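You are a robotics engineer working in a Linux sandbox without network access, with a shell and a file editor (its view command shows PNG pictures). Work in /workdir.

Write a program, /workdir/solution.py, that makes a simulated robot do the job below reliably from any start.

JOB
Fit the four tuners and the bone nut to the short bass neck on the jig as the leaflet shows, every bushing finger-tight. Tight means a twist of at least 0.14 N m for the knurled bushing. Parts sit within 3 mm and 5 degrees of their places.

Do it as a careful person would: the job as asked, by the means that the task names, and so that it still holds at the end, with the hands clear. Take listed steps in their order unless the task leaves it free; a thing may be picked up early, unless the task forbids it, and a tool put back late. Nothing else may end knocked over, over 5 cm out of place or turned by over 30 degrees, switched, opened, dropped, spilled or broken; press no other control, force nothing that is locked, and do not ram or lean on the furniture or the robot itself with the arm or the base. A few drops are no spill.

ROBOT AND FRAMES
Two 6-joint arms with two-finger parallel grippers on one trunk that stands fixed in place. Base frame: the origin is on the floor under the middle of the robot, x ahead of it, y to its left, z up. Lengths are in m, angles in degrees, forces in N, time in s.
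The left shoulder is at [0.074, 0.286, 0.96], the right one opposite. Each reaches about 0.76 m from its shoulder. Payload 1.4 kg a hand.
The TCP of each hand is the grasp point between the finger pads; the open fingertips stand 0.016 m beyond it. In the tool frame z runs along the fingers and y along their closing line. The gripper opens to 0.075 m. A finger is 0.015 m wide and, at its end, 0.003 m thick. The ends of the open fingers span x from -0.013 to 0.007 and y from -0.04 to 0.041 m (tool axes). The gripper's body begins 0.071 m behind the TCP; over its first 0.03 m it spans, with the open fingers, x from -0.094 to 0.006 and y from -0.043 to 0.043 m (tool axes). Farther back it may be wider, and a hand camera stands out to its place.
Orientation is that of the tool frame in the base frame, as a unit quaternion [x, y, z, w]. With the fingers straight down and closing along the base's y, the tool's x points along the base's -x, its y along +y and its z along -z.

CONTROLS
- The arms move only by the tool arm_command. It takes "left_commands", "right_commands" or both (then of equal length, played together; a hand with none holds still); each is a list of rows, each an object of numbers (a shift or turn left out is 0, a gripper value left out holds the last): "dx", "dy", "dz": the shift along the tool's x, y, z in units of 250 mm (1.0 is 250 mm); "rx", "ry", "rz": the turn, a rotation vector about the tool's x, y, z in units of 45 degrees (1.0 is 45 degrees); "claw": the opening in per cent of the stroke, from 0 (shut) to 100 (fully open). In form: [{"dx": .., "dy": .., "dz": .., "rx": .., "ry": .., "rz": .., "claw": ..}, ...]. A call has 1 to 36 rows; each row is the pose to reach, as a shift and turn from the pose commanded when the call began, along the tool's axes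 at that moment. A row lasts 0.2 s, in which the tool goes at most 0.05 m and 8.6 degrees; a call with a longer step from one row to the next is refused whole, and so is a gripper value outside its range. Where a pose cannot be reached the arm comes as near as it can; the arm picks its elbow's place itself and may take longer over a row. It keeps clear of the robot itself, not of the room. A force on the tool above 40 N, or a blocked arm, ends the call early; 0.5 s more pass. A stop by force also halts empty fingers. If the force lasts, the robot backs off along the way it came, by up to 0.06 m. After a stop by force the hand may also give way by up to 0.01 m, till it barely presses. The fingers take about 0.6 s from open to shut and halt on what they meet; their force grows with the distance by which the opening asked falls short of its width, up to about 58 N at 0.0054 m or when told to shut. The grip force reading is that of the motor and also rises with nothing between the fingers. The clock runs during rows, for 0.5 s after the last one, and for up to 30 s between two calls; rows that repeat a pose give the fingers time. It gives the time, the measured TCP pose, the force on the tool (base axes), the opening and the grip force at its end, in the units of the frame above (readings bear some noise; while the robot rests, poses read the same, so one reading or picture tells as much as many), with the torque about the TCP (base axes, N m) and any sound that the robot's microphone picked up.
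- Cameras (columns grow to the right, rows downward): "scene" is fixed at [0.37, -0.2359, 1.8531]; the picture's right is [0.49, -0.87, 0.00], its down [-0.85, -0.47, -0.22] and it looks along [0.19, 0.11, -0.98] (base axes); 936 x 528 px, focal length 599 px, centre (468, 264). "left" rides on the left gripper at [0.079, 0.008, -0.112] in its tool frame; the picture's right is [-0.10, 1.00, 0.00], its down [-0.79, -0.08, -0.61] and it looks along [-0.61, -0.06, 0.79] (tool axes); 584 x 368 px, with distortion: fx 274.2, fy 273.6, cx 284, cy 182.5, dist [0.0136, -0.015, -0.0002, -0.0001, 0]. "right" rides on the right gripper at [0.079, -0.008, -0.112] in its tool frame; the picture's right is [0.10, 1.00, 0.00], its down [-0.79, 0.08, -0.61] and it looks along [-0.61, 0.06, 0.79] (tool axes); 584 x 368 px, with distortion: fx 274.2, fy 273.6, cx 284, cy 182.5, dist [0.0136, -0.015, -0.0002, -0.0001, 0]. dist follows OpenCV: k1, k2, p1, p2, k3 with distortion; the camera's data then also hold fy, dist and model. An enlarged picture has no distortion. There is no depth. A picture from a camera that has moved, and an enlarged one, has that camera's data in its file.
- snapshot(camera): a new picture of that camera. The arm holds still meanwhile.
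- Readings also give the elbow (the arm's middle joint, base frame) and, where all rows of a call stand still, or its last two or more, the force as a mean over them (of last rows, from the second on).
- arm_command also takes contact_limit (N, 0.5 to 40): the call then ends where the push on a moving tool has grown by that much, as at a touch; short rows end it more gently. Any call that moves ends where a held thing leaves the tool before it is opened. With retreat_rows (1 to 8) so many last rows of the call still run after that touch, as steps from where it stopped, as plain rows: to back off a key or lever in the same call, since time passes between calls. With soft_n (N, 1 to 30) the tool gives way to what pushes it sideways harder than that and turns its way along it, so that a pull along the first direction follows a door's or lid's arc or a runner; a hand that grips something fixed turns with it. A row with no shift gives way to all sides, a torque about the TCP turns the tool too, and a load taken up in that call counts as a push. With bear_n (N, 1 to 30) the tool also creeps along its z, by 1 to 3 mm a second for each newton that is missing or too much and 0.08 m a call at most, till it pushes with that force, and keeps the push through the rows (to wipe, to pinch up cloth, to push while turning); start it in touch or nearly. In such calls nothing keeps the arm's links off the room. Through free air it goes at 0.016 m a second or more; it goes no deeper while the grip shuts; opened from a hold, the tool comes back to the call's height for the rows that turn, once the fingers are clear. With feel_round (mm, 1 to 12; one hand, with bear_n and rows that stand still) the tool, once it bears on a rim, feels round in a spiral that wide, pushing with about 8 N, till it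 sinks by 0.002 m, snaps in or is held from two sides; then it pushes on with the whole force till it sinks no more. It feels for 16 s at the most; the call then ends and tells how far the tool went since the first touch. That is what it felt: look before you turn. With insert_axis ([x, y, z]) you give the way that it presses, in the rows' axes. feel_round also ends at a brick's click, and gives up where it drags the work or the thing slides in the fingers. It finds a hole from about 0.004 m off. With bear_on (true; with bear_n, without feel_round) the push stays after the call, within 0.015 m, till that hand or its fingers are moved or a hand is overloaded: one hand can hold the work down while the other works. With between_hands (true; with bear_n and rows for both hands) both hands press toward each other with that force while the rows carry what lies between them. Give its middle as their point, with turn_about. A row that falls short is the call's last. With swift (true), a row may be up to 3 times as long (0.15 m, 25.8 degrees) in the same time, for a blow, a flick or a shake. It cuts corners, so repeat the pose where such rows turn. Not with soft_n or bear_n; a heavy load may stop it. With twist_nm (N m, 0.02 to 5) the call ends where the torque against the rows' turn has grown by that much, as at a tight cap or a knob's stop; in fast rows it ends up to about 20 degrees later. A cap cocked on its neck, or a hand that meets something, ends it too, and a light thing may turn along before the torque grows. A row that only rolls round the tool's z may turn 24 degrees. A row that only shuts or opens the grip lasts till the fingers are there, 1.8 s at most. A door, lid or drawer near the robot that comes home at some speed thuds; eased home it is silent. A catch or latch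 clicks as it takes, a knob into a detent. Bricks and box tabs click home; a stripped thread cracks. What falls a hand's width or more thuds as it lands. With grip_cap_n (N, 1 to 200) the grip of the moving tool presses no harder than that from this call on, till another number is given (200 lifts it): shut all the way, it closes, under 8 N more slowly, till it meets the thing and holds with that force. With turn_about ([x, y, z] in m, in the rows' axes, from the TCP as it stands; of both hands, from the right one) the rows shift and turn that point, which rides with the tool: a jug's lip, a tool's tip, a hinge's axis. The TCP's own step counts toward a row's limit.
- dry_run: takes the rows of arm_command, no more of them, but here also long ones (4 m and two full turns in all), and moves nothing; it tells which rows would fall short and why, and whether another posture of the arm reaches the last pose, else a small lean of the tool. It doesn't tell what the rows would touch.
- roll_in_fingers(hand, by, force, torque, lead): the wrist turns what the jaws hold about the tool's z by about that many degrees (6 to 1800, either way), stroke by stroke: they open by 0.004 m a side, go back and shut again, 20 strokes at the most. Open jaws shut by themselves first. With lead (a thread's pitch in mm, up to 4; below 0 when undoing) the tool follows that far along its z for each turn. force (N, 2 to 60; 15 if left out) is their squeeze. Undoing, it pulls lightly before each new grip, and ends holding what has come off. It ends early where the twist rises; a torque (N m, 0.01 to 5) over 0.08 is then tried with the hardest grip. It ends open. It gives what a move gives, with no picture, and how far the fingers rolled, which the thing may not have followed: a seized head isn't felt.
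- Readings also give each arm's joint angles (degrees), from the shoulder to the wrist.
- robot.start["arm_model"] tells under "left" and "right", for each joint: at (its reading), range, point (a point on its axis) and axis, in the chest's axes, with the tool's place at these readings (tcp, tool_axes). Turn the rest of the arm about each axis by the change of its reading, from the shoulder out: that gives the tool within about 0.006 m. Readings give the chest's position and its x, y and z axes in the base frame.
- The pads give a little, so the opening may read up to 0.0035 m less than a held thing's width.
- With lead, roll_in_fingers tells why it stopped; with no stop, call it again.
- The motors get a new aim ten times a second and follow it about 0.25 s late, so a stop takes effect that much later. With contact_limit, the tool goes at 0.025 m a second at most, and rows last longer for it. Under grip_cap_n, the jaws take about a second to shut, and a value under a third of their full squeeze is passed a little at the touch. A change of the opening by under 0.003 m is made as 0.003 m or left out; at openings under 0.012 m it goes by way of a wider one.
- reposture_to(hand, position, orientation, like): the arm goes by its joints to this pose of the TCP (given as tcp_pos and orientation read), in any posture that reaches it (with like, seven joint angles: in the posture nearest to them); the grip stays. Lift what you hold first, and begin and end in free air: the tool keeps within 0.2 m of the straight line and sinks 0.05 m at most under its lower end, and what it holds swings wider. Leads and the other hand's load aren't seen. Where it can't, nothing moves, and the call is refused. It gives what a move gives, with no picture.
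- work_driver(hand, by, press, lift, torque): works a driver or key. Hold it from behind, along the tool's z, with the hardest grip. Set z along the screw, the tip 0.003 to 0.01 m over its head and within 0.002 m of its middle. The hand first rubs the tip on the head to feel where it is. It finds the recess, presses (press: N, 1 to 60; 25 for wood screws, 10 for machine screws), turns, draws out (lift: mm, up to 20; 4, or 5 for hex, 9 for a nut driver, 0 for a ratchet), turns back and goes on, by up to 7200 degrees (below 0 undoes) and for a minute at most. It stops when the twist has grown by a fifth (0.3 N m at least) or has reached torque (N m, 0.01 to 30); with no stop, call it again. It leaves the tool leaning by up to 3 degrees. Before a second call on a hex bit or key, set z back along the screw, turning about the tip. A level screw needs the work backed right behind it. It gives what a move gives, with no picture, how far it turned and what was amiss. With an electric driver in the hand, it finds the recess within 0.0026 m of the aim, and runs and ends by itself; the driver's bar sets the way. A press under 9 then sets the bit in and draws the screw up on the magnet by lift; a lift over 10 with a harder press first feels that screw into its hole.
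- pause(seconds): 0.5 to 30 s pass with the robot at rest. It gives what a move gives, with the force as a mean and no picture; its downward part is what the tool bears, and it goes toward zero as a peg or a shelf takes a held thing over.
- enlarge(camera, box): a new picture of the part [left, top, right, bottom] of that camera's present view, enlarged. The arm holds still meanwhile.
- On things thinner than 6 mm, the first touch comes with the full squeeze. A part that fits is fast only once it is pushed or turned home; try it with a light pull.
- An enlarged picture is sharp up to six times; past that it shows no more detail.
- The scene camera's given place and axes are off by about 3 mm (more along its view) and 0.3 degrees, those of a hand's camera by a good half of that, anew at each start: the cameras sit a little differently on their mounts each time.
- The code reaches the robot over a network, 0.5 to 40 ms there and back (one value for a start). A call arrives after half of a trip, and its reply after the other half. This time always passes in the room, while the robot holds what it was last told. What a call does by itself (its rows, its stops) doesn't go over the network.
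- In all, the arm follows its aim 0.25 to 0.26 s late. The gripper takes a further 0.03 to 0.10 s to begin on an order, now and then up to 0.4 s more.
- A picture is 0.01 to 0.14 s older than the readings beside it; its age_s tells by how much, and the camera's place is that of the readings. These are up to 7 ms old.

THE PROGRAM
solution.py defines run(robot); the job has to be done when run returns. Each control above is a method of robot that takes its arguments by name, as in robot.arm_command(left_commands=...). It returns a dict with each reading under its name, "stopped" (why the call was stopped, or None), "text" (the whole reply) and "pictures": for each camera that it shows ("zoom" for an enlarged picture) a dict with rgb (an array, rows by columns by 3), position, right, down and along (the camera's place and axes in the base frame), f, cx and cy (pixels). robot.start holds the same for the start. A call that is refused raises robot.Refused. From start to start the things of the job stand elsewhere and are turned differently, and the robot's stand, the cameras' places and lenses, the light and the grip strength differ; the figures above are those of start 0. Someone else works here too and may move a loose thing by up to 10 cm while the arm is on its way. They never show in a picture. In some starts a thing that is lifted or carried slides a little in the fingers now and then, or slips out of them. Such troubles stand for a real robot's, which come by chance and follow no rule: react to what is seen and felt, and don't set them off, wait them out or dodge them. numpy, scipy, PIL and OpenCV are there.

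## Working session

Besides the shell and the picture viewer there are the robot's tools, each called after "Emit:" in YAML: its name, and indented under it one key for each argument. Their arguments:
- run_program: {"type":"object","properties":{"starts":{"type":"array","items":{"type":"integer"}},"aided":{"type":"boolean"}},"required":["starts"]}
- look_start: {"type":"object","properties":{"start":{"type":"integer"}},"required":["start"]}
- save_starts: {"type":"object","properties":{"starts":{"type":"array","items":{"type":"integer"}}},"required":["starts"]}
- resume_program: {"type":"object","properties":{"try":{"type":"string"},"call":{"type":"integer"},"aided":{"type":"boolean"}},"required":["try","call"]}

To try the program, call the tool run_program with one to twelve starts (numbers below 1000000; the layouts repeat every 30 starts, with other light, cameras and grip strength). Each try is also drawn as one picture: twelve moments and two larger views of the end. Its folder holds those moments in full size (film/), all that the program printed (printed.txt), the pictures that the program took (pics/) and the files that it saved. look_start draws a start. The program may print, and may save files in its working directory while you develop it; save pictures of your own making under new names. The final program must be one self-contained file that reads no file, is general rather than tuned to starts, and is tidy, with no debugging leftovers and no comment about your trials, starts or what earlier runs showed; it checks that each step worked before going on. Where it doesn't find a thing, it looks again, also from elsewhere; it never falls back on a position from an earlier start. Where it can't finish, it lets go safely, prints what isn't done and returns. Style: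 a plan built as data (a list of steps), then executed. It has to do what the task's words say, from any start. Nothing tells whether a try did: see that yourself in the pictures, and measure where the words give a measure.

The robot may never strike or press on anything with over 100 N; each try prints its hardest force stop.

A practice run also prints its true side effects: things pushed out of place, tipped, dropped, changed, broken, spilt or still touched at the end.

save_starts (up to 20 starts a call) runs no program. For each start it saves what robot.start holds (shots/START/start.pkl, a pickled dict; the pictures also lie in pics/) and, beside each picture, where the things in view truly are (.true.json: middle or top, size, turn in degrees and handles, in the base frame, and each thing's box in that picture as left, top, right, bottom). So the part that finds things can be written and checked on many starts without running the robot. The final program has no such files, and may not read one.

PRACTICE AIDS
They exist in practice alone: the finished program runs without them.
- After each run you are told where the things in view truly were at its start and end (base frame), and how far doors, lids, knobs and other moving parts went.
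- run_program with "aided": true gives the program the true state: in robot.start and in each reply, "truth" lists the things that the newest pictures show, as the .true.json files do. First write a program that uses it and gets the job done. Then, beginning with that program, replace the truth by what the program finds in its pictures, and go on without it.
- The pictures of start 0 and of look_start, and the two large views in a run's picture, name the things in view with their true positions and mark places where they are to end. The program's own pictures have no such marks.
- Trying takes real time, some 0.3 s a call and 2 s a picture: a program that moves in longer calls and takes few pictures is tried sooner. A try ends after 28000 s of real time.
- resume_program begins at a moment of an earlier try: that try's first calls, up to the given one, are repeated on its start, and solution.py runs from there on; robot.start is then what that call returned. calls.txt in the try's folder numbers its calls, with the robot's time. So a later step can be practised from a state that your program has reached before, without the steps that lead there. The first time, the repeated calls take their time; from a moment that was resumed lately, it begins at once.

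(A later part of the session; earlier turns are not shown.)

```bash
cd /workdir; for s in 52 112; do echo == $s; sed -n '/STEP the neck over/,/STEP the neck in line/p' runs/052_start$s/log.txt | cut -c1-230 | head -75; done; cat /tmp/t146.txt | cut -c1-250
```

```text
== 52
[128 228s] STEP the neck over the posts
[128 228s] LEG neck left goal [537. 201. 740.] 0 y -300 cant -2 lean -5 roll 0 width 43.4 cost 0.4 cpu 0.6
[130 233s] look l [ 0.1  1.   1.2  0.1 -0.  -0.1] q 0.71 n 395 cpu 0.4 el 52/53 c -3
[130 233s]  refit neck [-0.1  0.2 -0.   0.   0.   0. ] q 0.72 n 161 at [-121.9 -539.8    0. ]
[131 236s]  settle [ 0.6 -1.6 -1.   0.  -0.3 -0.3]
[133 237s] look l [-0.2 -0.  -0.3  0.  -0.  -0. ] q 0.69 n 430 cpu 0.5 el 57/58 c -3
[134 238s]  settle [ 1.1 -1.3 -2.1  0.  -0.3 -0.3] -> [ 0.6 -0.5 -1.   0.4 -0.1  0.3] 1 steps 
[135 240s]  fingers 0.0 -> 44.1  53 N
[137 243s] look l [ 0.1 -0.   0.2  0.  -0.1 -0. ] q 0.69 n 144 cpu 0.2 el 55/57 c -3
[138 243s]  refit neck [ 0.8 -0.   2.4 -0.2  0.3  0. ] q 0.91 n 1018 at [-123.  -540.1   26.5]
[138 243s]   head [-122.6 -405.1    2.3    0.6    0.3  179.8] w 44.1 F [0.6, -0.2, -2.6] lag [ 0.   0.  -1.3  0.5 -0.9 -0.1]
[140 246s] look l [ 0.3  0.   0.2  0.  -0.1 -0. ] q 0.68 n 235 cpu 0.3 el 47/48 c -3
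[141 246s]  refit neck [ 0.5  0.3 -0.8  0.2  0.   0.1] q 0.91 n 1034 at [-122.7 -540.1   82.7]
[141 246s]   head [-122.3 -405.2   58.7    0.5    0.1  179.9] w 44.1 F [-0.7, 0.6, -2.7] lag [ 0.1 -0.5 -0.4 -0.3 -0.5  0.1]
[144 266s] SWING q0 [ 10.9  57.3  48.4  74.4  94.1 104.3] q1 [ 18.   34.3  75.9  72.7  84.1 -68.1] room 11.3 n 23 F [-0.1, 0.0, -3.2] w 44.1
[144 266s] SWING q0 [ 18.   34.3  75.9  72.7  84.1 -68.1] q1 [ 18.8  65.1  42.9  74.6  84.1 -67.7] room 11.5 n 12 F [-1.6, 1.5, -3.4] w 44.1
[144 266s]   neck at [535. 206. 781.] heading -0.0 slant 0.4
[146 268s] look l [-0.8  0.1 -0.7 -0.   0.2  0. ] q 0.75 n 296 cpu 0.3 el 45/46 c -3
[146 268s]  refit neck [ 0.3 -0.2 -1.7 -0.2 -0.2  0. ] q 0.82 n 156 at [-119.9   52.5   16.6]
[147 269s]  settle [10.3 -4.7 -2.  -0.6 -2.4 -0.2] -> [ 1.4 -1.1 -0.9  0.3 -0.4 -0.3] 1 steps 
[148 271s]  press [ -6.9   3.1 -15.9   0.8   2.1   0.1] of 15.9 F [0.1, -0.6, -0.5] part [543.6 466.8  -0.6]
[150 274s]  fingers 60.1 -> 60.0  0 N
[162 284s] SURVEY [('bushing', 4), ('washer', 4), ('rest', 1), ('nut', 1), ('neck', 1)]
[162 284s] LEG neck left goal [652. 152. 764.] 0 y -300 cant 22 lean -25 roll 2 width 43.6 cost 1.4 cpu 1.6
[164 297s] look l [-0.6 -0.1  0.3  0.2  0.1 -0.1] q 0.73 n 615 cpu 0.3 el 106/106 c -2
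[164 297s]  refit neck [ 0.1 -0.2 -0.  -0.   0.  -0. ] q 0.74 n 228 at [-118.8   52.3    0. ]
[167 301s]  settle [ 1.7  3.5  1.  -0.1 -0.1  0.4] -> [ 0.8  0.4  0.7 -0.2  0.   0.2] 2 steps 
[169 303s] look l [ 0.1  0.8  0.  -0.  -0.   0. ] q 0.76 n 528 cpu 0.5 el 103/103 c -3
[173 308s]  settle [ 1.5 -0.8 -1.4 -0.2  0.  -0.1] -> [ 0.7 -0.2 -0.4  0.2  0.8 -0.2] 4 steps 
[174 310s]  fingers 0.0 -> 44.8  52 N
[176 312s] look l [ 0.4 -0.1  0.3 -0.  -0.1  0. ] q 0.90 n 114 cpu 0.2 el 104/104 c -2
[177 312s]  refit neck [-3.3  0.3 -0.7  0.  -0.3  0. ] q 0.82 n 1087 at [-121.9   53.4   23.7]
[177 312s]   head [-121.6   53.3   -0.4    0.    -0.2    0.3] w 44.8 F [0.4, -0.4, -3.8] lag [ 0.1 -0.6 -0.4 -2.1 -0.  -0.3]
[179 316s] look l [ 0.   0.  -0.2  0.   0.   0. ] q 0.88 n 62 cpu 0.2 el 99/99 c -2
[180 316s]  refit neck [ 0.1  0.2  0.2 -0.1  0.2 -0. ] q 0.83 n 1120 at [-121.    53.    80.6]
[180 316s]   head [-120.7   52.9   56.6    0.     0.5    0.3] w 44.8 F [-1.2, 0.1, -2.9] lag [-0.1 -0.5 -1.  -1.8 -0.4 -0.4]
[182 319s] look l [ 1.1 -0.1 -0.7  0.  -0.1 -0. ] q 0.23 n 61 cpu 0.3 el 46/47 c -3
[183 319s]  refit neck [-0.6  0.2 -0.2  0.  -0.1  0.1] q 0.81 n 1127 at [ 3.4  2.5 87.5]
[183 319s]   head [ 3.3  2.4 62.4  0.9 -2.7  0.2] w 44.8 F [-1.2, 0.2, -3.7] lag [ 0.1 -0.7 -0.4 -2.  -0.2 -0.3]
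[184 321s]  settle [  3.5  -4.4 -14.4  -0.7  -2.1  -0.1] -> [-0.5 -0.1 -2.5  0.8 -0.4 -0.2] 1 steps 
[185 321s] look l [ 0.2  0.1 -0.3  0.  -0.   0. ] q 0.22 n 63 cpu 0.3 el 48/49 c -3
[186 321s]  refit neck [-0.6 -0.3 -0.1 -0.1 -0.1 -0. ] q 0.77 n 1117 at [ 4.4 -1.4 74. ]
[186 321s]   head [ 4.2 -1.4 50.4 -0.4 -3.3  0.3] w 44.8 F [0.2, -0.2, -3.0] lag [ 0.  -0.7 -0.1 -3.7 -1.  -0.2]
[186 321s]  settle [-0.1  0.2 -2.4  0.9 -0.3 -0.2]
[187 324s]  press [ -4.9   1.4 -20.9   0.6   2.    0. ] of 25.4 F [-0.3, -0.3, -2.5] part [661.9 414.8  55.6]
[188 324s] look l [-0.1 -0.1 -0.3 -0.   0.  -0. ] q 0.36 n 103 cpu 0.3 el 49/49 c -3
[189 324s]  refit neck [ 0.4  0.1  0.4  0.1 -0.1 -0. ] q 0.78 n 1111 at [-1.2  0.3 55.6]
[189 324s]   head [-1.2  0.3 31.3  0.3 -1.3  0.2] w 44.8 F [-0.3, -0.3, -2.5] lag [ 0.1  0.4 -0.9 -2.1 -0.2 -0.5]
[190 324s] look l [-0.  -0.  -0.3 -0.   0.  -0. ] q 0.39 n 103 cpu 0.3 el 49/49 c -3
[191 324s]  refit neck [-0.1  0.1  0.2  0.   0.   0. ] q 0.77 n 1112 at [-1.3  0.3 55.4]
[191 324s]   head [-1.2  0.3 31.1  0.3 -1.3  0.2] w 44.8 F [-0.3, -0.3, -2.5] lag [ 0.1  0.4 -0.9 -2.1 -0.2 -0.5]
[193 328s] look l [-1.1  0.1  0.5  0.  -0.1  0.1] q 0.41 n 113 cpu 0.3 el 49/50 c -3
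[194 328s]  refit neck [ 1.6 -0.7 -0.8 -0.1 -0.  -0.2] q 0.75 n 1030 at [-0.1 -0.1 29.6]
[194 328s]   head [ 0.  -0.1  5.2  0.3 -1.1  0.2] w 44.8 F [1.6, -0.4, -4.1] lag [ 0.   0.1 -1.4 -1.2 -0.2 -0.5]
[196 332s]  fingers 58.1 -> 57.8  0 N
[199 340s]  accept neck [-0.2  0.9  0.   0.  -0.   0.1] True
[199 340s] ABOVE neck True q 0.82 n 430
[199 340s] STEP the neck in line
== 112
[135 238s] STEP the neck over the posts
[135 238s] LEG neck left goal [522. 255. 740.] 0 y -300 cant -2 lean -5 roll 0 width 43.4 cost 0.8 cpu 0.9
[137 245s] look l [ 1.3 -0.7  0.8 -0.1  0.1  0.1] q 0.76 n 431 cpu 0.4 el 51/57 c -9
[137 245s]  refit neck [-0.2  0.1 -0.  -0.  -0.   0. ] q 0.78 n 168 at [-121.8 -540.     0. ]
[138 247s]  settle [ 0.7 -1.  -1.3 -0.1  0.   0. ]
[140 248s] look l [ 0.  -0.6  0.5 -0.1  0.  -0. ] q 0.72 n 448 cpu 0.4 el 57/62 c -10
[145 254s]  settle [ 0.8 -0.5 -4.7 -0.1 -0.1 -0.2] -> [ 0.7 -0.1 -0.6 -0.2  0.3 -0.7] 5 steps 
[146 256s]  fingers 0.0 -> 44.1  52 N
[148 258s] look l [ 0.5  0.1  0.6  0.  -0.1 -0. ] q 0.75 n 158 cpu 0.3 el 56/61 c -9
[149 258s]  refit neck [ 0.9 -0.3  0.8  0.3  0.5  0.1] q 0.77 n 923 at [-121.8 -540.1   28.8]
[149 258s]   head [-122.4 -404.9    5.1    0.7   -0.4  180. ] w 44.1 F [-3.2, 1.0, -3.3] lag [ 0.1  0.  -1.  -0.2 -0.5  0.1]
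[150 261s]   ! stopped in row 6 (left hand): the held thing left the tool; the commanded pose is now the measured one []
[150 261s]   HALT time_s: 261.3 | left_tcp_pos: [0.5638, 0.1782, 0.8655] | left_orientation: [0.734, -0.677, 0.008, -0.051] | left_ft_force: [0.3, 0.3, -2.0] | left_moment: [0.04, -0.03, -0.05] | left_grip_width: 0.0 | left_grip_f
[150 261s] PRINT the neck over the posts: the left arm was stopped: stopped in row 6 (left hand): the held thing left the tool; the commanded pose is now the measured one
[152 264s]  fingers 12.0 -> 12.0  0 N
[157 275s] ABOVE neck False q 0.22 n 436
[166 275s] SURVEY [('bushing', 4), ('washer', 4), ('neck', 1), ('rest', 1), ('nut', 1)]
[166 275s] LEG neck left goal [522. 255. 740.] 0 y -300 cant -4 lean 15 roll 0 width 43.6 cost 0.8 cpu 0.8
[168 292s] look l [ 0.   2.2 -1.1  0.2  0.5 -0.2] q 0.77 n 582 cpu 0.3 el 57/60 c -7
[168 292s]  refit neck [-0.  -0.1  0.  -0.   0.   0. ] q 0.82 n 219 at [-113.1 -539.4    0. ]
[169 294s]  settle [-0.  -0.4 -0.5 -0.2  0.1  0.2]
[171 296s] look l [-0.3  1.3  0.4 -0.1 -0.2  0.1] q 0.78 n 491 cpu 0.5 el 62/65 c -8
[173 298s]  settle [ 1.7 -1.4 -2.6 -0.1  0.4  0.2] -> [ 0.5  0.7  0.8  0.5  0.9 -0.2] 2 steps 
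[174 300s]  fingers 0.0 -> 43.7  52 N
[176 303s] look l [ 0.4 -0.1  0.5 -0.  -0.1  0. ] q 0.84 n 108 cpu 0.2 el 60/63 c -8
[177 303s]  refit neck [ 0.9 -0.4  0.1  0.1  0.4  0.1] q 0.91 n 902 at [-108.9 -540.7   27.6]
[177 303s]   head [-110.8 -405.5    3.6    0.    -0.  -179. ] w 43.7 F [1.0, -0.4, -3.2] lag [ 0.1 -0.7  0.3 -0.3 -0.1  0.1]
[179 306s] look l [ 0.4 -0.2  0.1 -0.  -0.   0. ] q 0.66 n 114 cpu 0.3 el 55/58 c -8
[180 306s]  refit neck [0.3 0.7 0.2 0.2 0.2 0. ] q 0.88 n 931 at [-112.6 -539.7   84.1]
[180 306s]   head [-114.4 -404.5   60.3   -0.2    0.2 -179. ] w 43.7 F [-1.2, 0.3, -3.4] lag [ 0.  -0.3 -0.6 -0.3 -0.2 -0.2]
[183 326s] SWING q0 [ 14.7  51.7  58.5  61.1  75.8 -70. ] q1 [ 14.4  40.2  66.   84.8 103.4 108.3] room 1.1 n 23 F [-1.0, 0.9, -4.0] w 43.7
[183 326s] SWING q0 [ 14.4  40.2  66.   84.8 103.4 108.3] q1 [ 10.9  63.6  46.1  80.8 103.6 105. ] room 3.3 n 11 F [-3.7, -0.3, -3.9] w 43.7
[183 326s]   neck at [519. 249. 782.] heading -0.4 slant 0.5
[185 328s] look l [ 1.8 -2.8 -0.9 -0.1 -0.  -0.2] q 0.82 n 293 cpu 0.5 el 45/49 c -7
[185 328s]  refit neck [ 0.4  0.8  1.4  0.5  0.2 -0. ] q 0.84 n 178 at [-112.8   95.8   22.3]
[188 332s]  settle [ 7.7  2.7 -5.8 -0.8 -2.3  0.3] -> [ 0.7  0.2  0.2 -1.  -0.6 -1. ] 3 steps 
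[189 335s]  press [ -7.1   0.9 -12.1   0.3   1.9  -0. ] of 14.8 F [-1.1, 1.3, -1.9] part [527.2 518.2   7.7]
[191 337s]  fingers 59.5 -> 59.4  0 N
[203 347s] SURVEY [('bushing', 4), ('washer', 4), ('rest', 1), ('nut', 1), ('neck', 1)]
[203 347s] LEG neck left goal [637. 155. 764.] 0 y -300 cant 22 lean -25 roll 2 width 43.6 cost 1.4 cpu 1.7
[205 361s] look l [-2.5  2.4  1.2  0.2 -0.1  0.1] q 0.78 n 528 cpu 0.5 el 108/110 c -7
[205 361s]  refit neck [ 0.2 -0.3 -0.  -0.   0.  -0. ] q 0.76 n 225 at [-123.1   98.3    0. ]
[206 363s]  settle [ 0.8  0.   0.8 -0.2  0.1 -0. ]
[208 364s] look l [ 0.1  1.1  0.1  0.  -0.1  0.1] q 0.80 n 484 cpu 0.5 el 105/107 c -8
[209 366s]  settle [ 2.3  0.9 -1.4 -0.  -0.1  0. ] -> [ 1.1  1.3 -0.3  0.2  0.2  0.2] 1 steps 
[210 368s]  fingers 0.0 -> 45.1  53 N
[212 370s] look l [ 0.6 -0.1  0.6 -0.  -0.1  0. ] q 0.96 n 111 cpu 0.4 el 105/107 c -8
[213 370s]  refit neck [-3.1  1.1  0.9  0.2 -0.4  0.1] q 0.76 n 1018 at [-125.    98.8   25.4]
[213 370s]   head [-123.7   99.     1.3    0.1   -0.6    1.1] w 45.1 F [1.0, 0.3, -2.9] lag [-0.  -0.5 -0.5 -1.8 -0.3 -0.3]
[215 374s] look l [-0.  -0.1 -0.2 -0.   0.   0. ] q 0.84 n 53 cpu 0.3 el 99/101 c -8
[216 374s]  refit neck [ 0.5  0.1 -0.5 -0.2  0.2 -0.1] q 0.73 n 1040 at [-121.9   98.2   81.9]
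[216 374s]   head [-120.6   98.4   58.    -0.     0.1    0.9] w 45.1 F [0.0, 0.1, -2.5] lag [-0.1 -0.6 -0.6 -1.6 -0.6 -0.3]
[218 378s] look l [ 1.7  0.  -1.2  0.1 -0.   0. ] q 0.26 n 62 cpu 0.3 el 43/47 c -7
[219 378s]  refit neck [-1.1  0.4 -3.2 -0.3  0.1  0.2] q 0.74 n 1086 at [-0.1  4.7 84.3]
[219 378s]   head [ 0.3  4.6 59.4  0.8 -2.1  0.6] w 45.1 F [-2.0, 1.4, -3.6] lag [ 0.2 -0.3 -1.1 -2.  -0.3 -0.4]
[220 380s]  settle [  6.   -6.5 -11.4  -0.5  -2.5  -0.6] -> [-0.8 -0.2 -3.3  0.1 -0.3 -0.1] 1 steps 
[221 380s] look l [ 0.3  0.1 -0.4  0.1  0.  -0. ] q 0.26 n 65 cpu 0.2 el 45/49 c -7
[222 380s]  refit neck [-1.   0.1  0.7  0.1  0.1  0.1] q 0.67 n 1085 at [ 4.7 -0.9 76.2]
[222 380s]   head [ 4.6 -0.9 51.6  0.6 -3.3  0.2] w 45.1 F [1.0, 0.1, -2.7] lag [ 0.3 -0.8  0.  -3.8 -0.1 -0.4]
[222 380s]  settle [-0.1 -0.4 -3.6 -0.1 -0.5 -0.2]
[223 383s]  press [ -5.8   2.2 -25.2   0.7   2.4   0. ] of 26.6 F [-3.0, 1.2, -2.1] part [647.  419.6  54.3]
[224 383s] look l [-0.2 -0.1 -0.5 -0.   0.  -0. ] q 0.49 n 109 cpu 0.3 el 45/50 c -7
[225 383s]  refit neck [ 0.2 -0.3  2.2  0.3  0.1 -0.1] q 0.72 n 1073 at [-2.2  1.3 55.8]
[225 383s]   head [-2.2  1.1 30.   1.5 -0.7  0.2] w 45.1 F [-3.0, 1.2, -2.1] lag [ 0.1  0.1 -1.  -2.  -0.1 -0.3]
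[226 383s] look l [-0.1 -0.  -0.4 -0.   0.  -0. ] q 0.48 n 110 cpu 0.2 el 45/50 c -7
[227 383s]  refit neck [ 0.1  0.   0.2  0.   0.1 -0. ] q 0.72 n 1072 at [-2.2  1.2 55.5]
[227 383s]   head [-2.2  1.1 29.7  1.5 -0.5  0.1] w 45.1 F [-3.0, 1.2, -2.1] lag [ 0.1  0.1 -1.  -2.  -0.1 -0.3]
[229 387s] look l [-0.7 -0.   0.3 -0.  -0.   0. ] q 0.48 n 120 cpu 0.3 el 46/50 c -8
[230 387s]  refit neck [ 1.9 -0.6 -6.4 -1.   0.1 -0.2] q 0.70 n 1003 at [-0.5  0.1 26.4]
[230 387s]   head [-0.2  0.1  2.   0.4 -0.4  0.3] w 45.1 F [-5.2, 1.5, -2.1] lag [ 0.1  0.2 -1.1 -1.3 -0.1 -0.9]
[232 391s]  fingers 58.1 -> 58.2  0 N
[235 399s]  accept neck [-0.2  0.4  0.  -0.  -0.  -0. ] True
[235 399s] ABOVE neck True q 0.93 n 409
[235 399s] STEP the neck in line
049_start258 [0. 0. 0. 0. 0.] {} {}
049_start253 [0. 0. 0. 0. 0.] {} {}
049_start252 [0. 0. 0. 0. 0.] {} {}
049_start249 [0. 0. 0. 0. 0.] {} {}
049_start248 [0. 1. 1. 1. 0.] {} {}
049_start246 [0. 0. 0. 0. 0.] {} {}
049_start243 [0. 0. 0. 0. 0.] {} {}
049_start242 [0. 0. 0. 0. 0.] {} {}
049_start241 [0. 0. 0. 0. 0.] {} {}
049_start240 [0. 0. 0. 0. 0.] {} {}
048_start228 [0. 0. 0. 0. 0.] {} {}
048_start226 [0. 0. 0. 0. 0.] {} {}
048_start224 [0. 0. 0. 0. 0.] {} {}
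048_start223 [0. 0. 0. 0. 0.] {} {}
048_start222 [0. 1. 1. 1. 0.] {} {}
048_start219 [0. 0. 0. 0. 0.] {} {}
048_start218 [0. 0. 0. 0. 0.] {} {}
048_start216 [0. 0. 0. 0. 0.] {} {}
048_start213 [0. 0. 0. 0. 0.] {} {}
048_start212 [0. 0. 0. 0. 0.] {} {}
048_start211 [0. 0. 0. 0. 0.] {} {}
048_start210 [0. 0. 0. 0. 0.] {} {}
047_start199 [0. 0. 0. 0. 0.] {} {}
047_start198 [0. 0. 0. 0. 0.] {} {}
047_start197 [0. 0. 0. 0. 0.] {} {}
047_start196 [0. 0. 0. 0. 0.] {} {}
047_start195 [0. 0. 0. 0. 0.] {} {}
047_start194 [0. 0. 0. 0. 0.] {} {}
047_start193 [0. 0. 0. 0. 0.] {} {}
047_start191 [0. 0. 0. 0. 0.] {} {}
047_start190 [0. 0. 0. 0. 0.] {} {}
047_start168 [0. 0. 0. 0. 0.] {} {}
```

View /workdir/runs/052_start112/film.png

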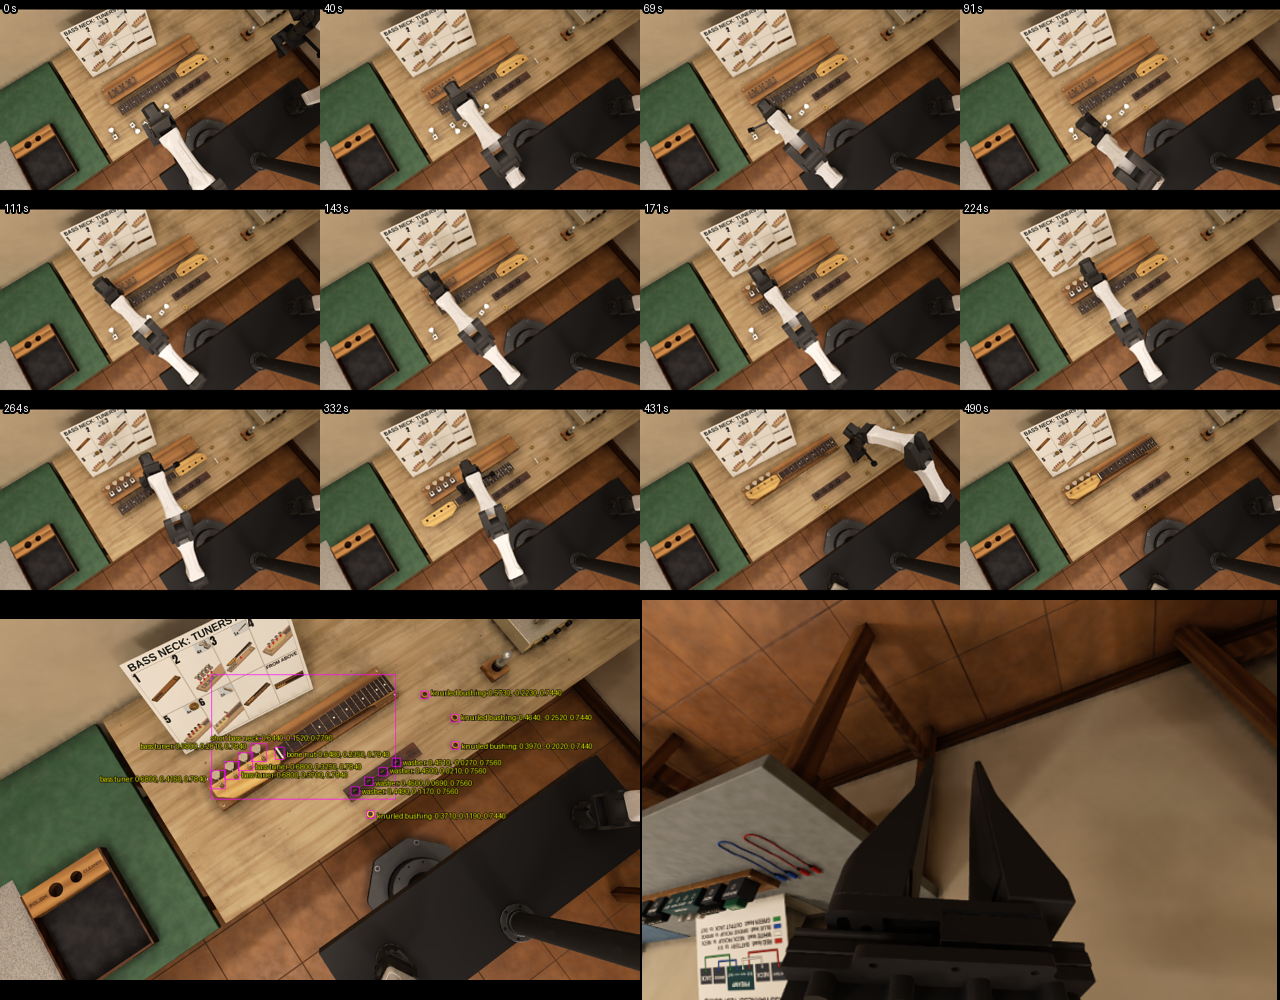

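```bash
cd /workdir; sed -n '/STEP the nut/,$p' runs/052_start142/log.txt | cut -c1-200 | head -120; for s in 82 142; do grep "LEG neck\|SWING" runs/052_start$s/log.txt | cut -c1-200; done
```

```text
[195 322s] STEP the nut in its slot
[195 322s] LEG nut right 491,-188 y-2 l0 -> 394,-40 y-0 l0 w 4.8 tilt 0 stage cost 3.6 cpu 2.9
[197 331s] look r [-7.8  0.5  3.2 -0.9  0.7 -0.1] q 0.77 n 427 cpu 0.7 el 85/84 c 3
[199 335s] look r [-0.  -1.5 -0.5 -0.5 -0.3 -0.4] q 0.79 n 774 cpu 0.5 el 92/91 c 1
[201 338s] look r [ 0.3  1.4 -0.2  0.5 -0.2 -0.1] q 0.79 n 681 cpu 0.5 el 95/94 c 1
[201 338s] LEG nut right 491,-188 y-2 l0 -> 394,-40 y-0 l0 w 4.8 tilt 0 stage cost 3.6 cpu 2.6
[203 344s] look r [ 3.2 -0.7  3.8  0.1 -0.3 -0.3] q 0.84 n 424 cpu 0.4 el 61/60 c 2
[203 344s]  refit nut [-0.   0.4  0.   0.  -0.   0.2] q 0.88 n 52 at [-168.5 -605.1    0. ]
[204 346s]  settle [-6.6  4.  -4.3 -0.   0.8  0.9] -> [ 1.3  0.7  1.7  0.4 -1.1  0.1] 1 steps 
[206 348s] look r [-0.7  1.8  0.4 -0.1  0.   0.2] q 0.86 n 417 cpu 0.3 el 61/60 c 2
[206 348s]  refit nut [ 0.2 -0.4  0.   0.  -0.  -0.3] q 0.88 n 58 at [-168.2 -605.5    0. ]
[209 351s]  settle [ 1.6 -1.3 -4.6  0.4 -0.8 -0.4] -> [ 0.2 -0.3  0.6 -0.2 -0.8  0. ] 3 steps 
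[210 354s]  fingers 0.0 -> 4.0  33 N
[213 358s] look r [-0.7  0.6  0.4 -0.1  0.2  0.2] q 0.70 n 571 cpu 0.5 el 76/75 c 2
[213 358s]  refit nut [ 0.1 -0.   0.1  0.1  0.   0. ] q 0.66 n 33 at [-266.8 -455.4   22.3]
[214 359s]  settle [10.6  3.8 -7.3  1.2 -2.1 -1. ] -> [ 1.1  0.7 -2.3 -0.  -0.4 -0.5] 1 steps 
[215 362s]  press [ -6.7  -3.9 -17.2  -1.2   2.    0. ] of 17.3 F [-2.1, -0.8, 2.5] part [390.6 -40.3   0.2]
[217 364s]  fingers 20.0 -> 20.0  0 N
[219 367s] LEG nut left 387,-40 y1 l32 -> 641,238 y0 l32 w 4.8 tilt 0.0 last cost 0.6 cpu 0.1
[222 380s] look l [-2.9 -2.6 -0.6 -0.1  0.  -0.1] q 0.76 n 921 cpu 0.6 el 94/94 c -6
[222 380s]  refit nut [ 0.  -2.5  0.  -0.  -0.  -0.7] q 0.60 n 48 at [-266.7 -460.2    0. ]
[223 382s]  settle [ 5.3  0.1  2.1  0.3 -0.1 -0.1] -> [0.7 0.6 0.6 0.6 0.6 0.2] 1 steps 
[225 383s] look l [ 0.8  0.9  0.4 -0.   0.   0. ] q 0.73 n 781 cpu 0.4 el 94/94 c -6
[225 383s]  refit nut [ 0.7 -0.4  0.   0.   0.   0.3] q 0.50 n 44 at [-266.  -460.6    0. ]
[229 388s]  settle [-0.   0.3 -4.   1.   0.8  0.5] -> [-0.9  0.6 -0.2  1.4  1.3  0.5] 4 steps 
[230 391s]  fingers 0.0 -> 3.6  32 N
[233 396s] look l [ 1.7  1.3  0.6 -0.1 -0.1  0.3] q 0.75 n 417 cpu 0.3 el 53/56 c -6
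[233 396s]  refit nut [0. 0. 0. 0. 0. 0.] q 0.13 n 34 at [ -11.1 -175.9   79.6]
[233 396s]  refit nut [0. 0. 0. 0. 0. 0.] q 0.19 n 35 at [ -11.1 -175.9   79.6]
[236 400s]  settle [  6.   -4.9 -20.6  -0.2  -1.5  -0.6] -> [-0.1 -0.1 -1.6  1.5 -0.2  0.5] 3 steps 
[237 400s] look l [-0.3 -1.  -0.3  0.   0.1 -0.1] q 0.78 n 442 cpu 0.4 el 53/56 c -6
[237 400s]  refit nut [0. 0. 0. 0. 0. 0.] q 0.24 n 34 at [  -9.7 -181.1   60.3]
[237 400s]  refit nut [0. 0. 0. 0. 0. 0.] q 0.35 n 33 at [  -9.7 -181.1   60.3]
[238 401s]  settle [ 0.1  0.8 -1.3  1.4 -0.2  0.6] -> [ 0.2 -0.4 -1.5  1.2 -0.2 -0. ] 1 steps 
[239 401s] look l [-0.2 -0.4 -0.2 -0.   0.  -0. ] q 0.77 n 450 cpu 0.5 el 53/56 c -6
[239 401s]  refit nut [0. 0. 0. 0. 0. 0.] q 0.24 n 35 at [ -10.  -180.2   60.3]
[239 401s]  refit nut [0. 0. 0. 0. 0. 0.] q 0.35 n 32 at [ -10.  -180.2   60.3]
[239 401s]  settle [ 0.4  0.  -1.3  1.3 -0.3  0. ]
[240 404s]  press [ -2.8   0.3 -11.3   0.1   1.1  -0. ] of 12.3 F [-1.9, 0.7, 1.4] part [643.9 238.1  49. ]
[241 404s] look l [ 0.1 -0.1  0.3 -0.   0.  -0. ] q 0.81 n 501 cpu 0.5 el 53/56 c -6
[241 404s]  refit nut [-0.   0.1 -0.3  0.1 -0.1  0. ] q 0.63 n 27 at [ -13.1 -179.9   49. ]
[243 407s]  fingers 18.0 -> 17.6  0 N
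[246 414s]  accept nut [ 2.7  0.   0.  -0.   0.   0.2] False
[246 414s] ABOVE nut False q 0.84 n 104
[246 414s] PRINT the nut in its slot: the nut does not sit in its place
[247 414s]  accept nut [ 2.7  0.   0.  -0.   0.   0.2] False
[247 414s] ABOVE nut False q 0.84 n 104
[256 414s] SURVEY [('bushing', 4), ('washer', 4), ('nut', 1), ('rest', 1)]
[256 414s] LEG nut left 644,238 y0 l32 -> 641,238 y0 l32 w 4.8 tilt 0.0 last cost 0.6 cpu 0.1
[258 424s] look l [ 0.4 -3.  -0.4  0.   0.2 -0.1] q 0.78 n 468 cpu 0.3 el 50/53 c -5
[258 424s]  refit nut [-0.1  0.3  0.  -0.  -0.  -0.5] q 0.82 n 39 at [  -9.4 -179.7   48. ]
[258 424s]  settle [ 0.8  0.9  1.2 -0.2 -0.3 -0.1]
[260 426s] look l [-0.4  0.3  0.4 -0.1 -0.  -0.1] q 0.78 n 559 cpu 0.5 el 50/53 c -5
[260 426s]  refit nut [-0.3 -0.5 -0.   0.  -0.   0.4] q 0.58 n 35 at [  -9.7 -180.1   48. ]
[268 436s]  settle [ 3.2  0.5 -2.7 -0.2 -0.4  0.4] -> [-0.5  1.5 -1.5  0.1  0.6 -0. ] 8 steps FAILED
[270 437s] look l [-0.1  1.1 -0.1 -0.  -0.   0. ] q 0.79 n 568 cpu 0.4 el 51/54 c -6
[270 437s]  refit nut [ 0.  -0.7  0.   0.  -0.   0.2] q 0.50 n 43 at [  -9.7 -180.9   48. ]
[272 440s]  settle [ 4.1 -0.9  5.8  0.  -0.5  0.1] -> [-0.1  0.9 -0.4  0.6  0.3  0.3] 2 steps 
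[273 442s]  press [-0.8  0.1 -7.4  0.1  0.7  0. ] of 9.4 F [-3.4, 1.1, 0.8] part None
[275 446s]  fingers 0.0 -> 4.0  33 N
[278 448s] look l [ 0.6  0.9  0.9  0.1 -0.1  0.1] q 0.77 n 425 cpu 0.2 el 51/54 c -6
[278 448s]  refit nut [0. 0. 0. 0. 0. 0.] q 0.12 n 32 at [  -9.2 -180.1   81.7]
[278 448s]  refit nut [0. 0. 0. 0. 0. 0.] q 0.15 n 34 at [  -9.2 -180.1   81.7]
[282 454s]  settle [  4.4  -0.7 -22.7   0.2  -1.2  -0.1] -> [-0.2  0.1 -1.3  0.4  0.   0.1] 4 steps 
[283 454s] look l [-0.5  0.1 -0.6 -0.   0.  -0.1] q 0.78 n 476 cpu 0.5 el 51/55 c -7
[283 454s]  refit nut [-0.  -0.  -0.1 -0.  -0.   0. ] q 0.36 n 31 at [  -9.9 -180.3   59.6]
[283 454s]  settle [ 0.1  0.  -0.6  0.5  0.1  0.2]
[284 456s]  press [-1.6  0.4 -6.9  0.1  0.7  0. ] of 11.6 F [-3.6, 0.4, 2.8] part [645.3 238.1  52.7]
[285 456s] look l [ 0.2 -0.   0.4 -0.  -0.  -0. ] q 0.78 n 496 cpu 0.5 el 51/55 c -6
[285 456s]  refit nut [-0.   0.1 -0.3  0.2 -0.1  0. ] q 0.69 n 32 at [ -11.6 -179.7   52.8]
[287 464s] look l [ 0.  -0.  -0.  -0.1 -0.  -0. ] q 0.79 n 516 cpu 0.5 el 51/54 c -6
[287 464s]  refit nut [-0.  -0.1 -0.2  0.  -0.1 -0. ] q 0.48 n 33 at [ -10.6 -180.8   47.9]
[289 466s] look l [-0.2  0.2 -0.2 -0.   0.  -0. ] q 0.78 n 479 cpu 0.5 el 51/54 c -6
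[289 466s]  refit nut [-0.  -0.1 -0.  -0.  -0.  -0. ] q 0.33 n 33 at [ -11.6 -180.7   59.7]
[291 469s]  settle [ 1.9  0.9 -0.7  0.8 -0.2  0.4] -> [-0.5 -0.3 -1.5  0.8  0.2 -0.1] 2 steps 
[292 469s] look l [ 0.1 -0.   0.1  0.  -0.  -0. ] q 0.77 n 455 cpu 0.5 el 51/54 c -6
[292 469s]  refit nut [-0.  0.  0.  0.  0. -0.] q 0.35 n 33 at [  -9.  -179.6   60.6]
[292 469s]  settle [-0.5 -0.3 -1.6  0.8  0.2 -0.1]
[293 472s]  press [-1.6 -0.1 -7.9  0.1  0.7 -0. ] of 12.6 F [-5.8, 0.3, 3.0] part [646.1 238.3  52.6]
[294 472s] look l [ 0.   0.2  0.2  0.  -0.   0. ] q 0.79 n 495 cpu 0.5 el 51/54 c -6
[294 472s]  refit nut [-0.   0.1 -0.   0.2  0.  -0. ] q 0.75 n 34 at [ -10.9 -179.3   52.8]
[296 479s] look l [ 0.2  0.5 -0.1 -0.  -0.   0. ] q 0.79 n 514 cpu 0.5 el 50/54 c -6
[296 479s]  refit nut [-0.  -0.   0.1  0.   0.   0. ] q 0.59 n 26 at [ -10.7 -180.6   48.2]
[298 481s] look l [-0.1 -0.1 -0.2 -0.   0.  -0. ] q 0.79 n 464 cpu 0.5 el 50/54 c -6
[298 481s]  refit nut [-0. -0.  0. -0.  0. -0.] q 0.38 n 33 at [ -10.8 -179.9   61. ]
[305 490s]  settle [ 1.4 -0.7 -2.   1.2 -0.4  0.3] -> [-0.2 -0.2 -0.4  1.6 -0.5  0.2] 7 steps 
[306 490s] look l [-0.1 -0.2 -0.2  0.   0.  -0. ] q 0.77 n 471 cpu 0.5 el 49/52 c -6
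[306 490s]  refit nut [-0.  -0.1  0.   0.   0.   0. ] q 0.36 n 32 at [  -9.8 -180.7   59.3]
[306 490s]  settle [-0.1  0.1 -0.3  1.6 -0.5  0.2]
[307 492s]  press [-2.6  0.5 -9.7  0.1  1.   0. ] of 11.3 F [-2.0, 0.0, 1.2] part [644.3 237.9  49.5]
[308 492s] look l [ 0.1 -0.1  0.1  0.  -0.  -0. ] q 0.79 n 533 cpu 0.5 el 49/53 c -6
[308 492s]  refit nut [-0.  0. -0. -0. -0.  0.] q 0.66 n 29 at [ -12.6 -180.2   49.6]
[310 496s]  fingers 18.0 -> 17.6  0 N
[313 503s]  accept nut [ 0.1 -0.2  0.  -0.   0.   0.4] True
[313 503s] ABOVE nut True q 0.92 n 104
[313 503s] STEP the neck still in line
[314 503s] LEFT []
[136 234s] LEG neck left goal [531. 219. 740.] 0 y -300 cant -2 lean -5 roll 0 width 43.4 cost 0.5 cpu 0.7
[154 275s] SWING q0 [ 10.8  55.8  50.7  72.8  93.6 104.7] q1 [ 20.   37.5  70.2  75.3  84.7 -65.4] room 7.2 n 23 F [0.0, -0.6, -3.1] w 43.8
[154 275s] SWING q0 [ 20.   37.5  70.2  75.3  84.7 -65.4] q1 [ 19.7  65.5  41.6  75.7  84.8 -66.9] room 10.2 n 11 F [1.4, -0.2, -3.5] w 43.8
[175 296s] LEG neck left goal [646. 169. 764.] 0 y -300 cant 22 lean -25 roll 2 width 43.6 cost 1.4 cpu 1.7
[121 206s] LEG neck left goal [530. 205. 740.] 0 y -300 cant -2 lean -5 roll 0 width 43.4 cost 0.5 cpu 0.7
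[140 249s] SWING q0 [ 11.2  55.2  52.3  72.1  94.6 104.3] q1 [ 18.1  36.3  73.2  74.4  83.6 -68.2] room 9.6 n 23 F [1.1, -0.1, -3.2] w 44.0
[140 249s] SWING q0 [ 18.1  36.3  73.2  74.4  83.6 -68.2] q1 [ 18.7  65.1  42.5  75.3  83.7 -68. ] room 9.8 n 11 F [0.3, 0.4, -3.5] w 44.0
[159 268s] LEG neck left goal [645. 155. 764.] 0 y -300 cant 22 lean -25 roll 2 width 43.6 cost 1.4 cpu 1.5
```

```bash
cd /workdir; cat runs/050_start20/printed.txt | cut -c1-400; ls runs/050_start20; grep -n -i "stop\|force" runs/050_start20/calls.txt | head; sed -n '1,/^def fit_nut/p' src/70_rings.py
```

```text
bushing 3 tight: the left camera does not show what it should
bushing 4 on its post: the left arm was stopped: stopped in row 3 (left hand): the force on the tool passed its limit at 40 N (the readings are from after the stop); the commanded pose is now the measured one
the nut in its slot: the nut does not sit in its place
The job is done.
calls.txt
film
film.png
pics
printed.txt
solution.py
# ---------------------------------------------------------------- washers, bushings and the nut

KNURL = HOLDS["bushing"][0]

# The twist that counts as tight, and the most that the joints' friction adds to its reading (N m).
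TIGHT, FRICTION = 0.14, 0.1


def thread_on(cell, kind, index, lift):
    """Takes a ring, lowers it over a post to that far above its seat and lets it go."""
    goal = shift(z=lift) @ seat(cell, kind, index)
    arm, leg = fetch(cell, kind, goal)
    tips, threads = (BENCH + height * MM - goal[2, 3] for height in (TIPS, THREADS))
    insert(cell, arm, leg, tips, 0.006, spread(0.9, 3.5, 2.5, 4))
    arm.rise(-over_goal(arm, leg) - 0.002)
    if not has_sunk(cell, arm, leg, threads + 0.004):
        raise Setback(f"the {kind} does not go down its post")
    leave_fitted(cell, leg, index, 0.03)


def fit_washer(cell, index):
    thread_on(cell, "washer", index, 0.005)


def fit_bushing(cell, index):
    thread_on(cell, "bushing", index, 0)


def sweep(cell, arm, bushing, home):
    """The lean and the headings of the widest clockwise swing round a bushing; it has to begin at ease."""
    costs = np.roll(Planner(cell, bushing).costs(arm, home, KNURL, KNURL.release), len(YAWS) // 2, 0)
    swings = [(0, 0, 0, 0)]
    for (lean, *_), column in zip(KNURL.grips, costs.T):
        for free, run in itertools.groupby(zip(YAWS[::-1] - 180, column[::-1]), lambda entry: entry[1] < 3.5):
            run = np.array(list(itertools.dropwhile(lambda entry: entry[1] > 2.7, run)))
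            if free and len(run):
                swings.append((len(run) - run[:, 1].mean(), lean, run[0, 0], run[-1, 0]))
    return max(swings)


class Spanner:
    """Turns a bushing stroke by stroke, with the leaning hand swinging round the post."""

    def __init__(self, cell, index):
        self.cell, self.bushing, self.trim = cell, cell.fitted["bushing", index], np.zeros(3)
        self.home = seat(cell, "washer", index) @ shift(z=WASHER_THICK * MM)
        swings = {arm: sweep(cell, arm, self.bushing, self.home) for arm in cell.arms}
        self.arm = max(swings, key=swings.get)
        _, lean, first, last = swings[self.arm]
        self.angle = first - last
        if self.angle < 30:
            raise Setback("no arm has room to turn the bushing")
        # The more the hand leans, the less its pads reach past the knurl, so the further forward they go.
        yaws = np.linspace(first, last, int(self.angle / 7.2) + 2)
        self.grips = [pinch(yaw, lean, KNURL.corners[0], (45 - lean) / 7) for yaw in yaws]
        self.prod = pinch((first + last) / 2, min(lean, 48), 0)

    @property
    def height(self):
        """How high the bushing stands over the washer."""
        return self.bushing.place[2] - self.home[2, 3]

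    def look(self):
        anchors = [thing for thing in self.cell.fitted.values() if thing is not self.bushing]
        view = self.cell.look(self.arm, anchors)
        others = anchors + hand_parts(self.arm.pose(), self.arm.width) + [GROUND]
        guesses = [Thing("bushing", shift(z=z) @ self.home) for z in np.arange(0, 0.0075, MM)]
        fits = {guess: Fit([view], [guess], others, guess.place, spread(0.6, 2, 0.3, 0), (3, 1.5)) for guess in guesses}
        best = max(fits, key=lambda guess: fits[guess].quality)
        if fits[best].quality > 0.35:
            self.bushing.pose = shift(z=best.moved(fits[best].move).place[2] - self.home[2, 3]) @ self.home

    def swing(self, grips, trim=(0, 0, 0), **options):
        self.arm.follow([self.arm.solve(shift(*trim) @ self.bushing.pose @ grip) for grip in grips], **options)

    def straddle(self):
        """Lowers the open fingers round the bushing, in the middle of the swing."""
        arm, grip = self.arm, self.grips[len(self.grips) // 2]
        self.cell.take_turn(arm)
        self.cell.travel(arm, arm.lifted(arm.solve(self.bushing.pose @ grip), 0.028), width=KNURL.release * MM)
        self.look()
        arm.settle(shift(z=0.028) @ self.bushing.pose @ grip, spread(2.5, 10, 2, 3))
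        arm.rise(apply(self.bushing.pose @ grip, PAD)[2] + 0.002 - apply(arm.pose(), PAD)[2])

    def lift_off(self):
        self.arm.fingers(KNURL.release * MM)
        self.arm.rise(0.028)
        self.arm.find_aim()

    def swing_back(self):
        """Opens and goes back to the first grip; each miss there trims the swings that follow."""
        turns = [np.linalg.norm(gap(self.bushing.pose @ grip, self.arm.pose())[3:]) for grip in self.grips]
        grips = self.grips[max(np.argmin(turns) - 1, 0)::-1]
        for _ in range(5):
            self.swing(grips, self.trim, width=KNURL.release * MM, wait=2)
            self.look()
            miss = self.arm.miss(self.bushing.pose @ self.grips[0], PAD)[0][:3]
            near = np.abs(miss).max() < 0.003
            self.trim = np.clip(self.trim + (0.4 if near else 0.8) * miss, -0.01, 0.01)
            if near:
                return
            grips = self.grips[1:3] + self.grips[3::-1]
        raise Setback("the fingers do not get round the bushing")

    def level_neck(self):
        """Presses the head's near side down; a bushing that springs from the fingers can leave it raised."""
        spot = self.cell.jig.pose @ shift(-30 * MM, -1.5 * PITCH * MM, FACE * MM)
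        self.cell.travel(self.arm, self.arm.lifted(self.arm.solve(spot @ self.prod), 0.02))
        self.arm.press(0.02, 0.035)
        self.arm.rise(0.03)

    def stroke(self, force, length=None):
        """Swings clockwise with that grip; tells the twist felt at the end, or None if the fingers came off."""
        arm, hard = self.arm, force > KNURL.force
        self.swing_back()
        if hard:
            arm.settle(self.bushing.pose @ self.grips[0], spread(1.1, 0.9, 3, 4), tries=5)
        with contextlib.suppress(Halt):
            self.swing(self.grips[1:length], (0, 0, -MM * hard), width=(KNURL.width - 7) * MM, wait=3, grip_cap_n=force)
            if -2.5 < arm.width / MM - KNURL.width < 0.7:
                return arm.moment[2] + np.cross(arm.pose()[:3, 3] - self.bushing.place, arm.force)[2]
        self.lift_off()
        self.level_neck()
        self.straddle()
        return None

    def is_tight(self):
        """Short strokes with the hardest grip, till the bushing has twice borne the twist or runs freely."""
        twists = []
        for length in (5, 4, 3) * 3:
            twists.append(self.stroke(200, length) or TIGHT)
            if sum(twist > TIGHT + FRICTION for twist in twists) == 2:
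                return True
            if max(twists) < 1.25 * FRICTION:
                break
        return False


def tighten(cell, index):
    """Runs a bushing down with long, light strokes and makes it tight with short, hard ones."""
    spanner, tight = Spanner(cell, index), False
    spanner.straddle()
    for _ in range(6 + int(3000 / spanner.angle)):
        free = spanner.stroke(KNURL.force) is not None
        spanner.bushing.pose = shift(z=-min(spanner.angle / 360 * MM, max(spanner.height, 0))) @ spanner.bushing.pose
        tight = (spanner.height < 0.3 * MM or not free) and spanner.is_tight()
        if tight:
            break
    spanner.lift_off()
    spanner.look()
    if not tight or spanner.height > 1.2 * MM:
        raise Setback("the bushing is not tight on its washer")


def fit_nut(cell, index):
```

View /workdir/runs/050_start20/film.png

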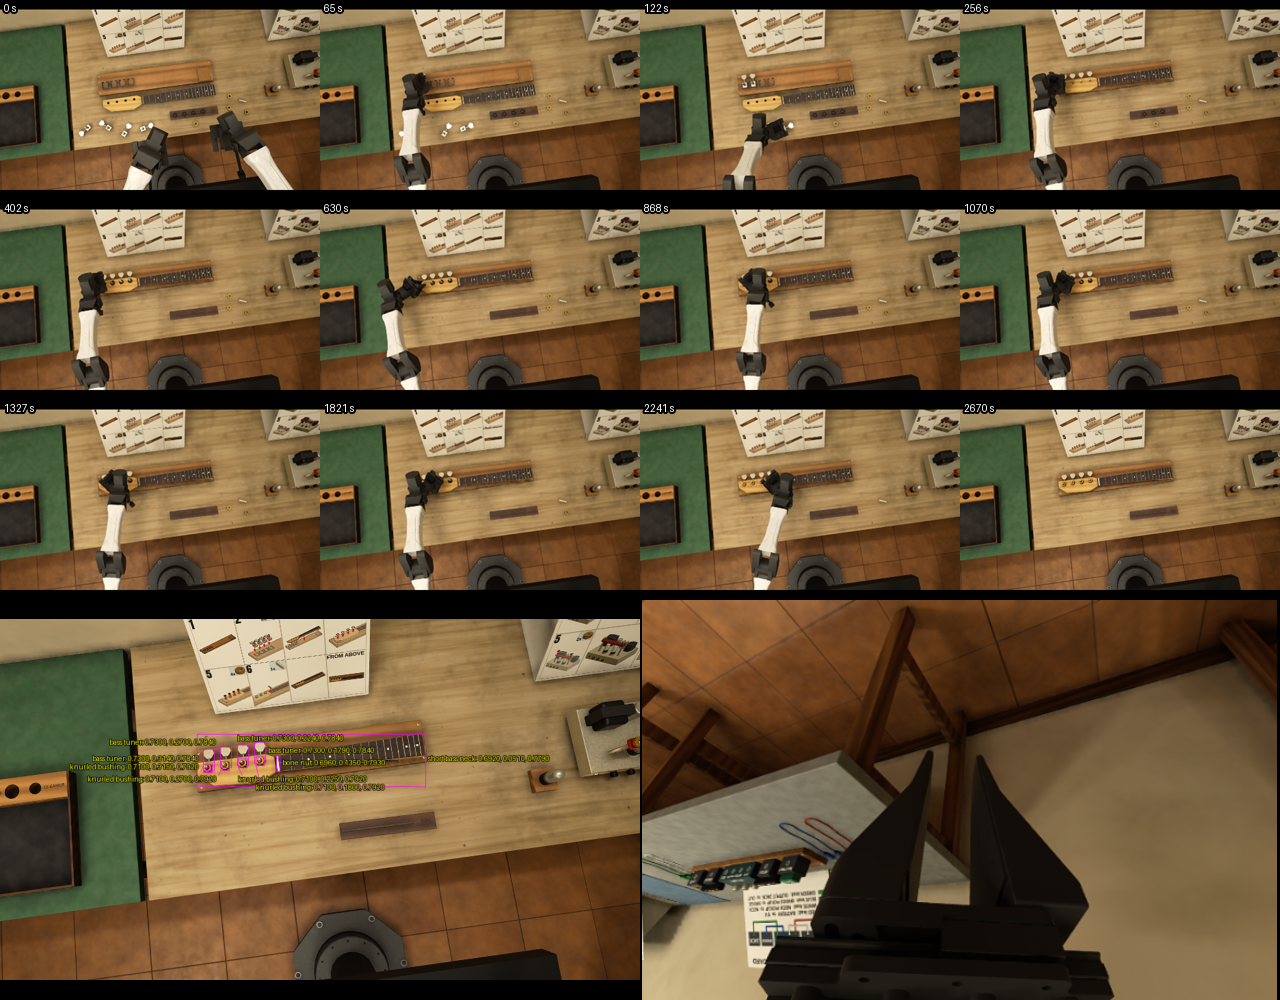

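```bash
cd /workdir; grep -n "reposture" runs/050_start20/calls.txt | tr '\n' ';'; echo; awk '{print $1,$2,$4}' runs/050_start20/calls.txt | grep enlarge | awk '{c[$2]++; if(!(($2) in f)) f[$2]=$1} END {for (t in c) print f[t], t, c[t]}' | sort -n | tr '\n' ';'
```

```text
1:1 1.6 s reposture_to;3:3 6.2 s reposture_to;941:941 2067.2 s reposture_to;
6 9.4 1;7 9.5 3;10 9.6 3;13 9.7 2;131 203.3 1;134 207.2 1;137 211.0 1;141 214.0 1;144 216.9 1;149 228.7 1;150 229.1 1;834 1895.5 1;835 1895.6 3;838 1895.7 4;842 1895.8 1;943 2073.4 1;944 2073.7 3;947 2073.8 4;951 2073.9 2;1185 2611.1 1;1186 2611.4 1;1187 2611.6 1;1188 2611.7 4;1192 2611.8 4;1230 2669.8 1;1231 2670.0 1;
```

```bash
cd /workdir; sed -n '905,944p' runs/050_start20/calls.txt | tr '\n' ';'; python - <<'EOF'
import glob,cv2,numpy as np
fs=sorted((int(f.split('/')[-1].split('_')[0]),f) for f in glob.glob('/workdir/runs/050_start20/pics/*.png'))
fs=[(n,f) for n,f in fs if n<=943][-9:]
ims=[]
for n,f in fs:
    im=cv2.resize(cv2.imread(f),(584,368));cv2.putText(im,str(n),(5,25),0,0.8,(0,255,255),2);ims.append(im)
cv2.imwrite('/tmp/a.png',np.vstack([np.hstack(ims[i:i+3]) for i in (0,3,6)]))
EOF
```

```text
905 2007.6 s arm_command;906 2010.9 s arm_command;907 2012.2 s arm_command;908 2015.8 s arm_command;909 2015.8 s snapshot;910 2017.3 s arm_command;911 2018.4 s arm_command;912 2020.5 s arm_command;913 2021.5 s arm_command;914 2023.0 s arm_command;915 2024.5 s arm_command;916 2026.0 s arm_command;917 2035.2 s arm_command;918 2041.6 s arm_command;919 2041.6 s snapshot;920 2043.3 s arm_command;921 2044.4 s arm_command;922 2045.5 s arm_command;923 2046.7 s arm_command;924 2047.8 s arm_command;925 2048.9 s arm_command;926 2050.0 s arm_command;927 2051.1 s arm_command;928 2052.2 s arm_command;929 2053.3 s arm_command;930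 2054.4 s arm_command;931 2055.6 s arm_command;932 2056.7 s arm_command;933 2057.8 s arm_command;934 2059.3 s arm_command;935 2059.3 s snapshot;936 2061.1 s arm_command;937 2062.0 s arm_command;938 2063.5 s arm_command;939 2065.0 s arm_command;940 2066.5 s arm_command;941 2067.2 s reposture_to;942 2073.4 s arm_command;943 2073.4 s enlarge;944 2073.7 s enlarge;
```

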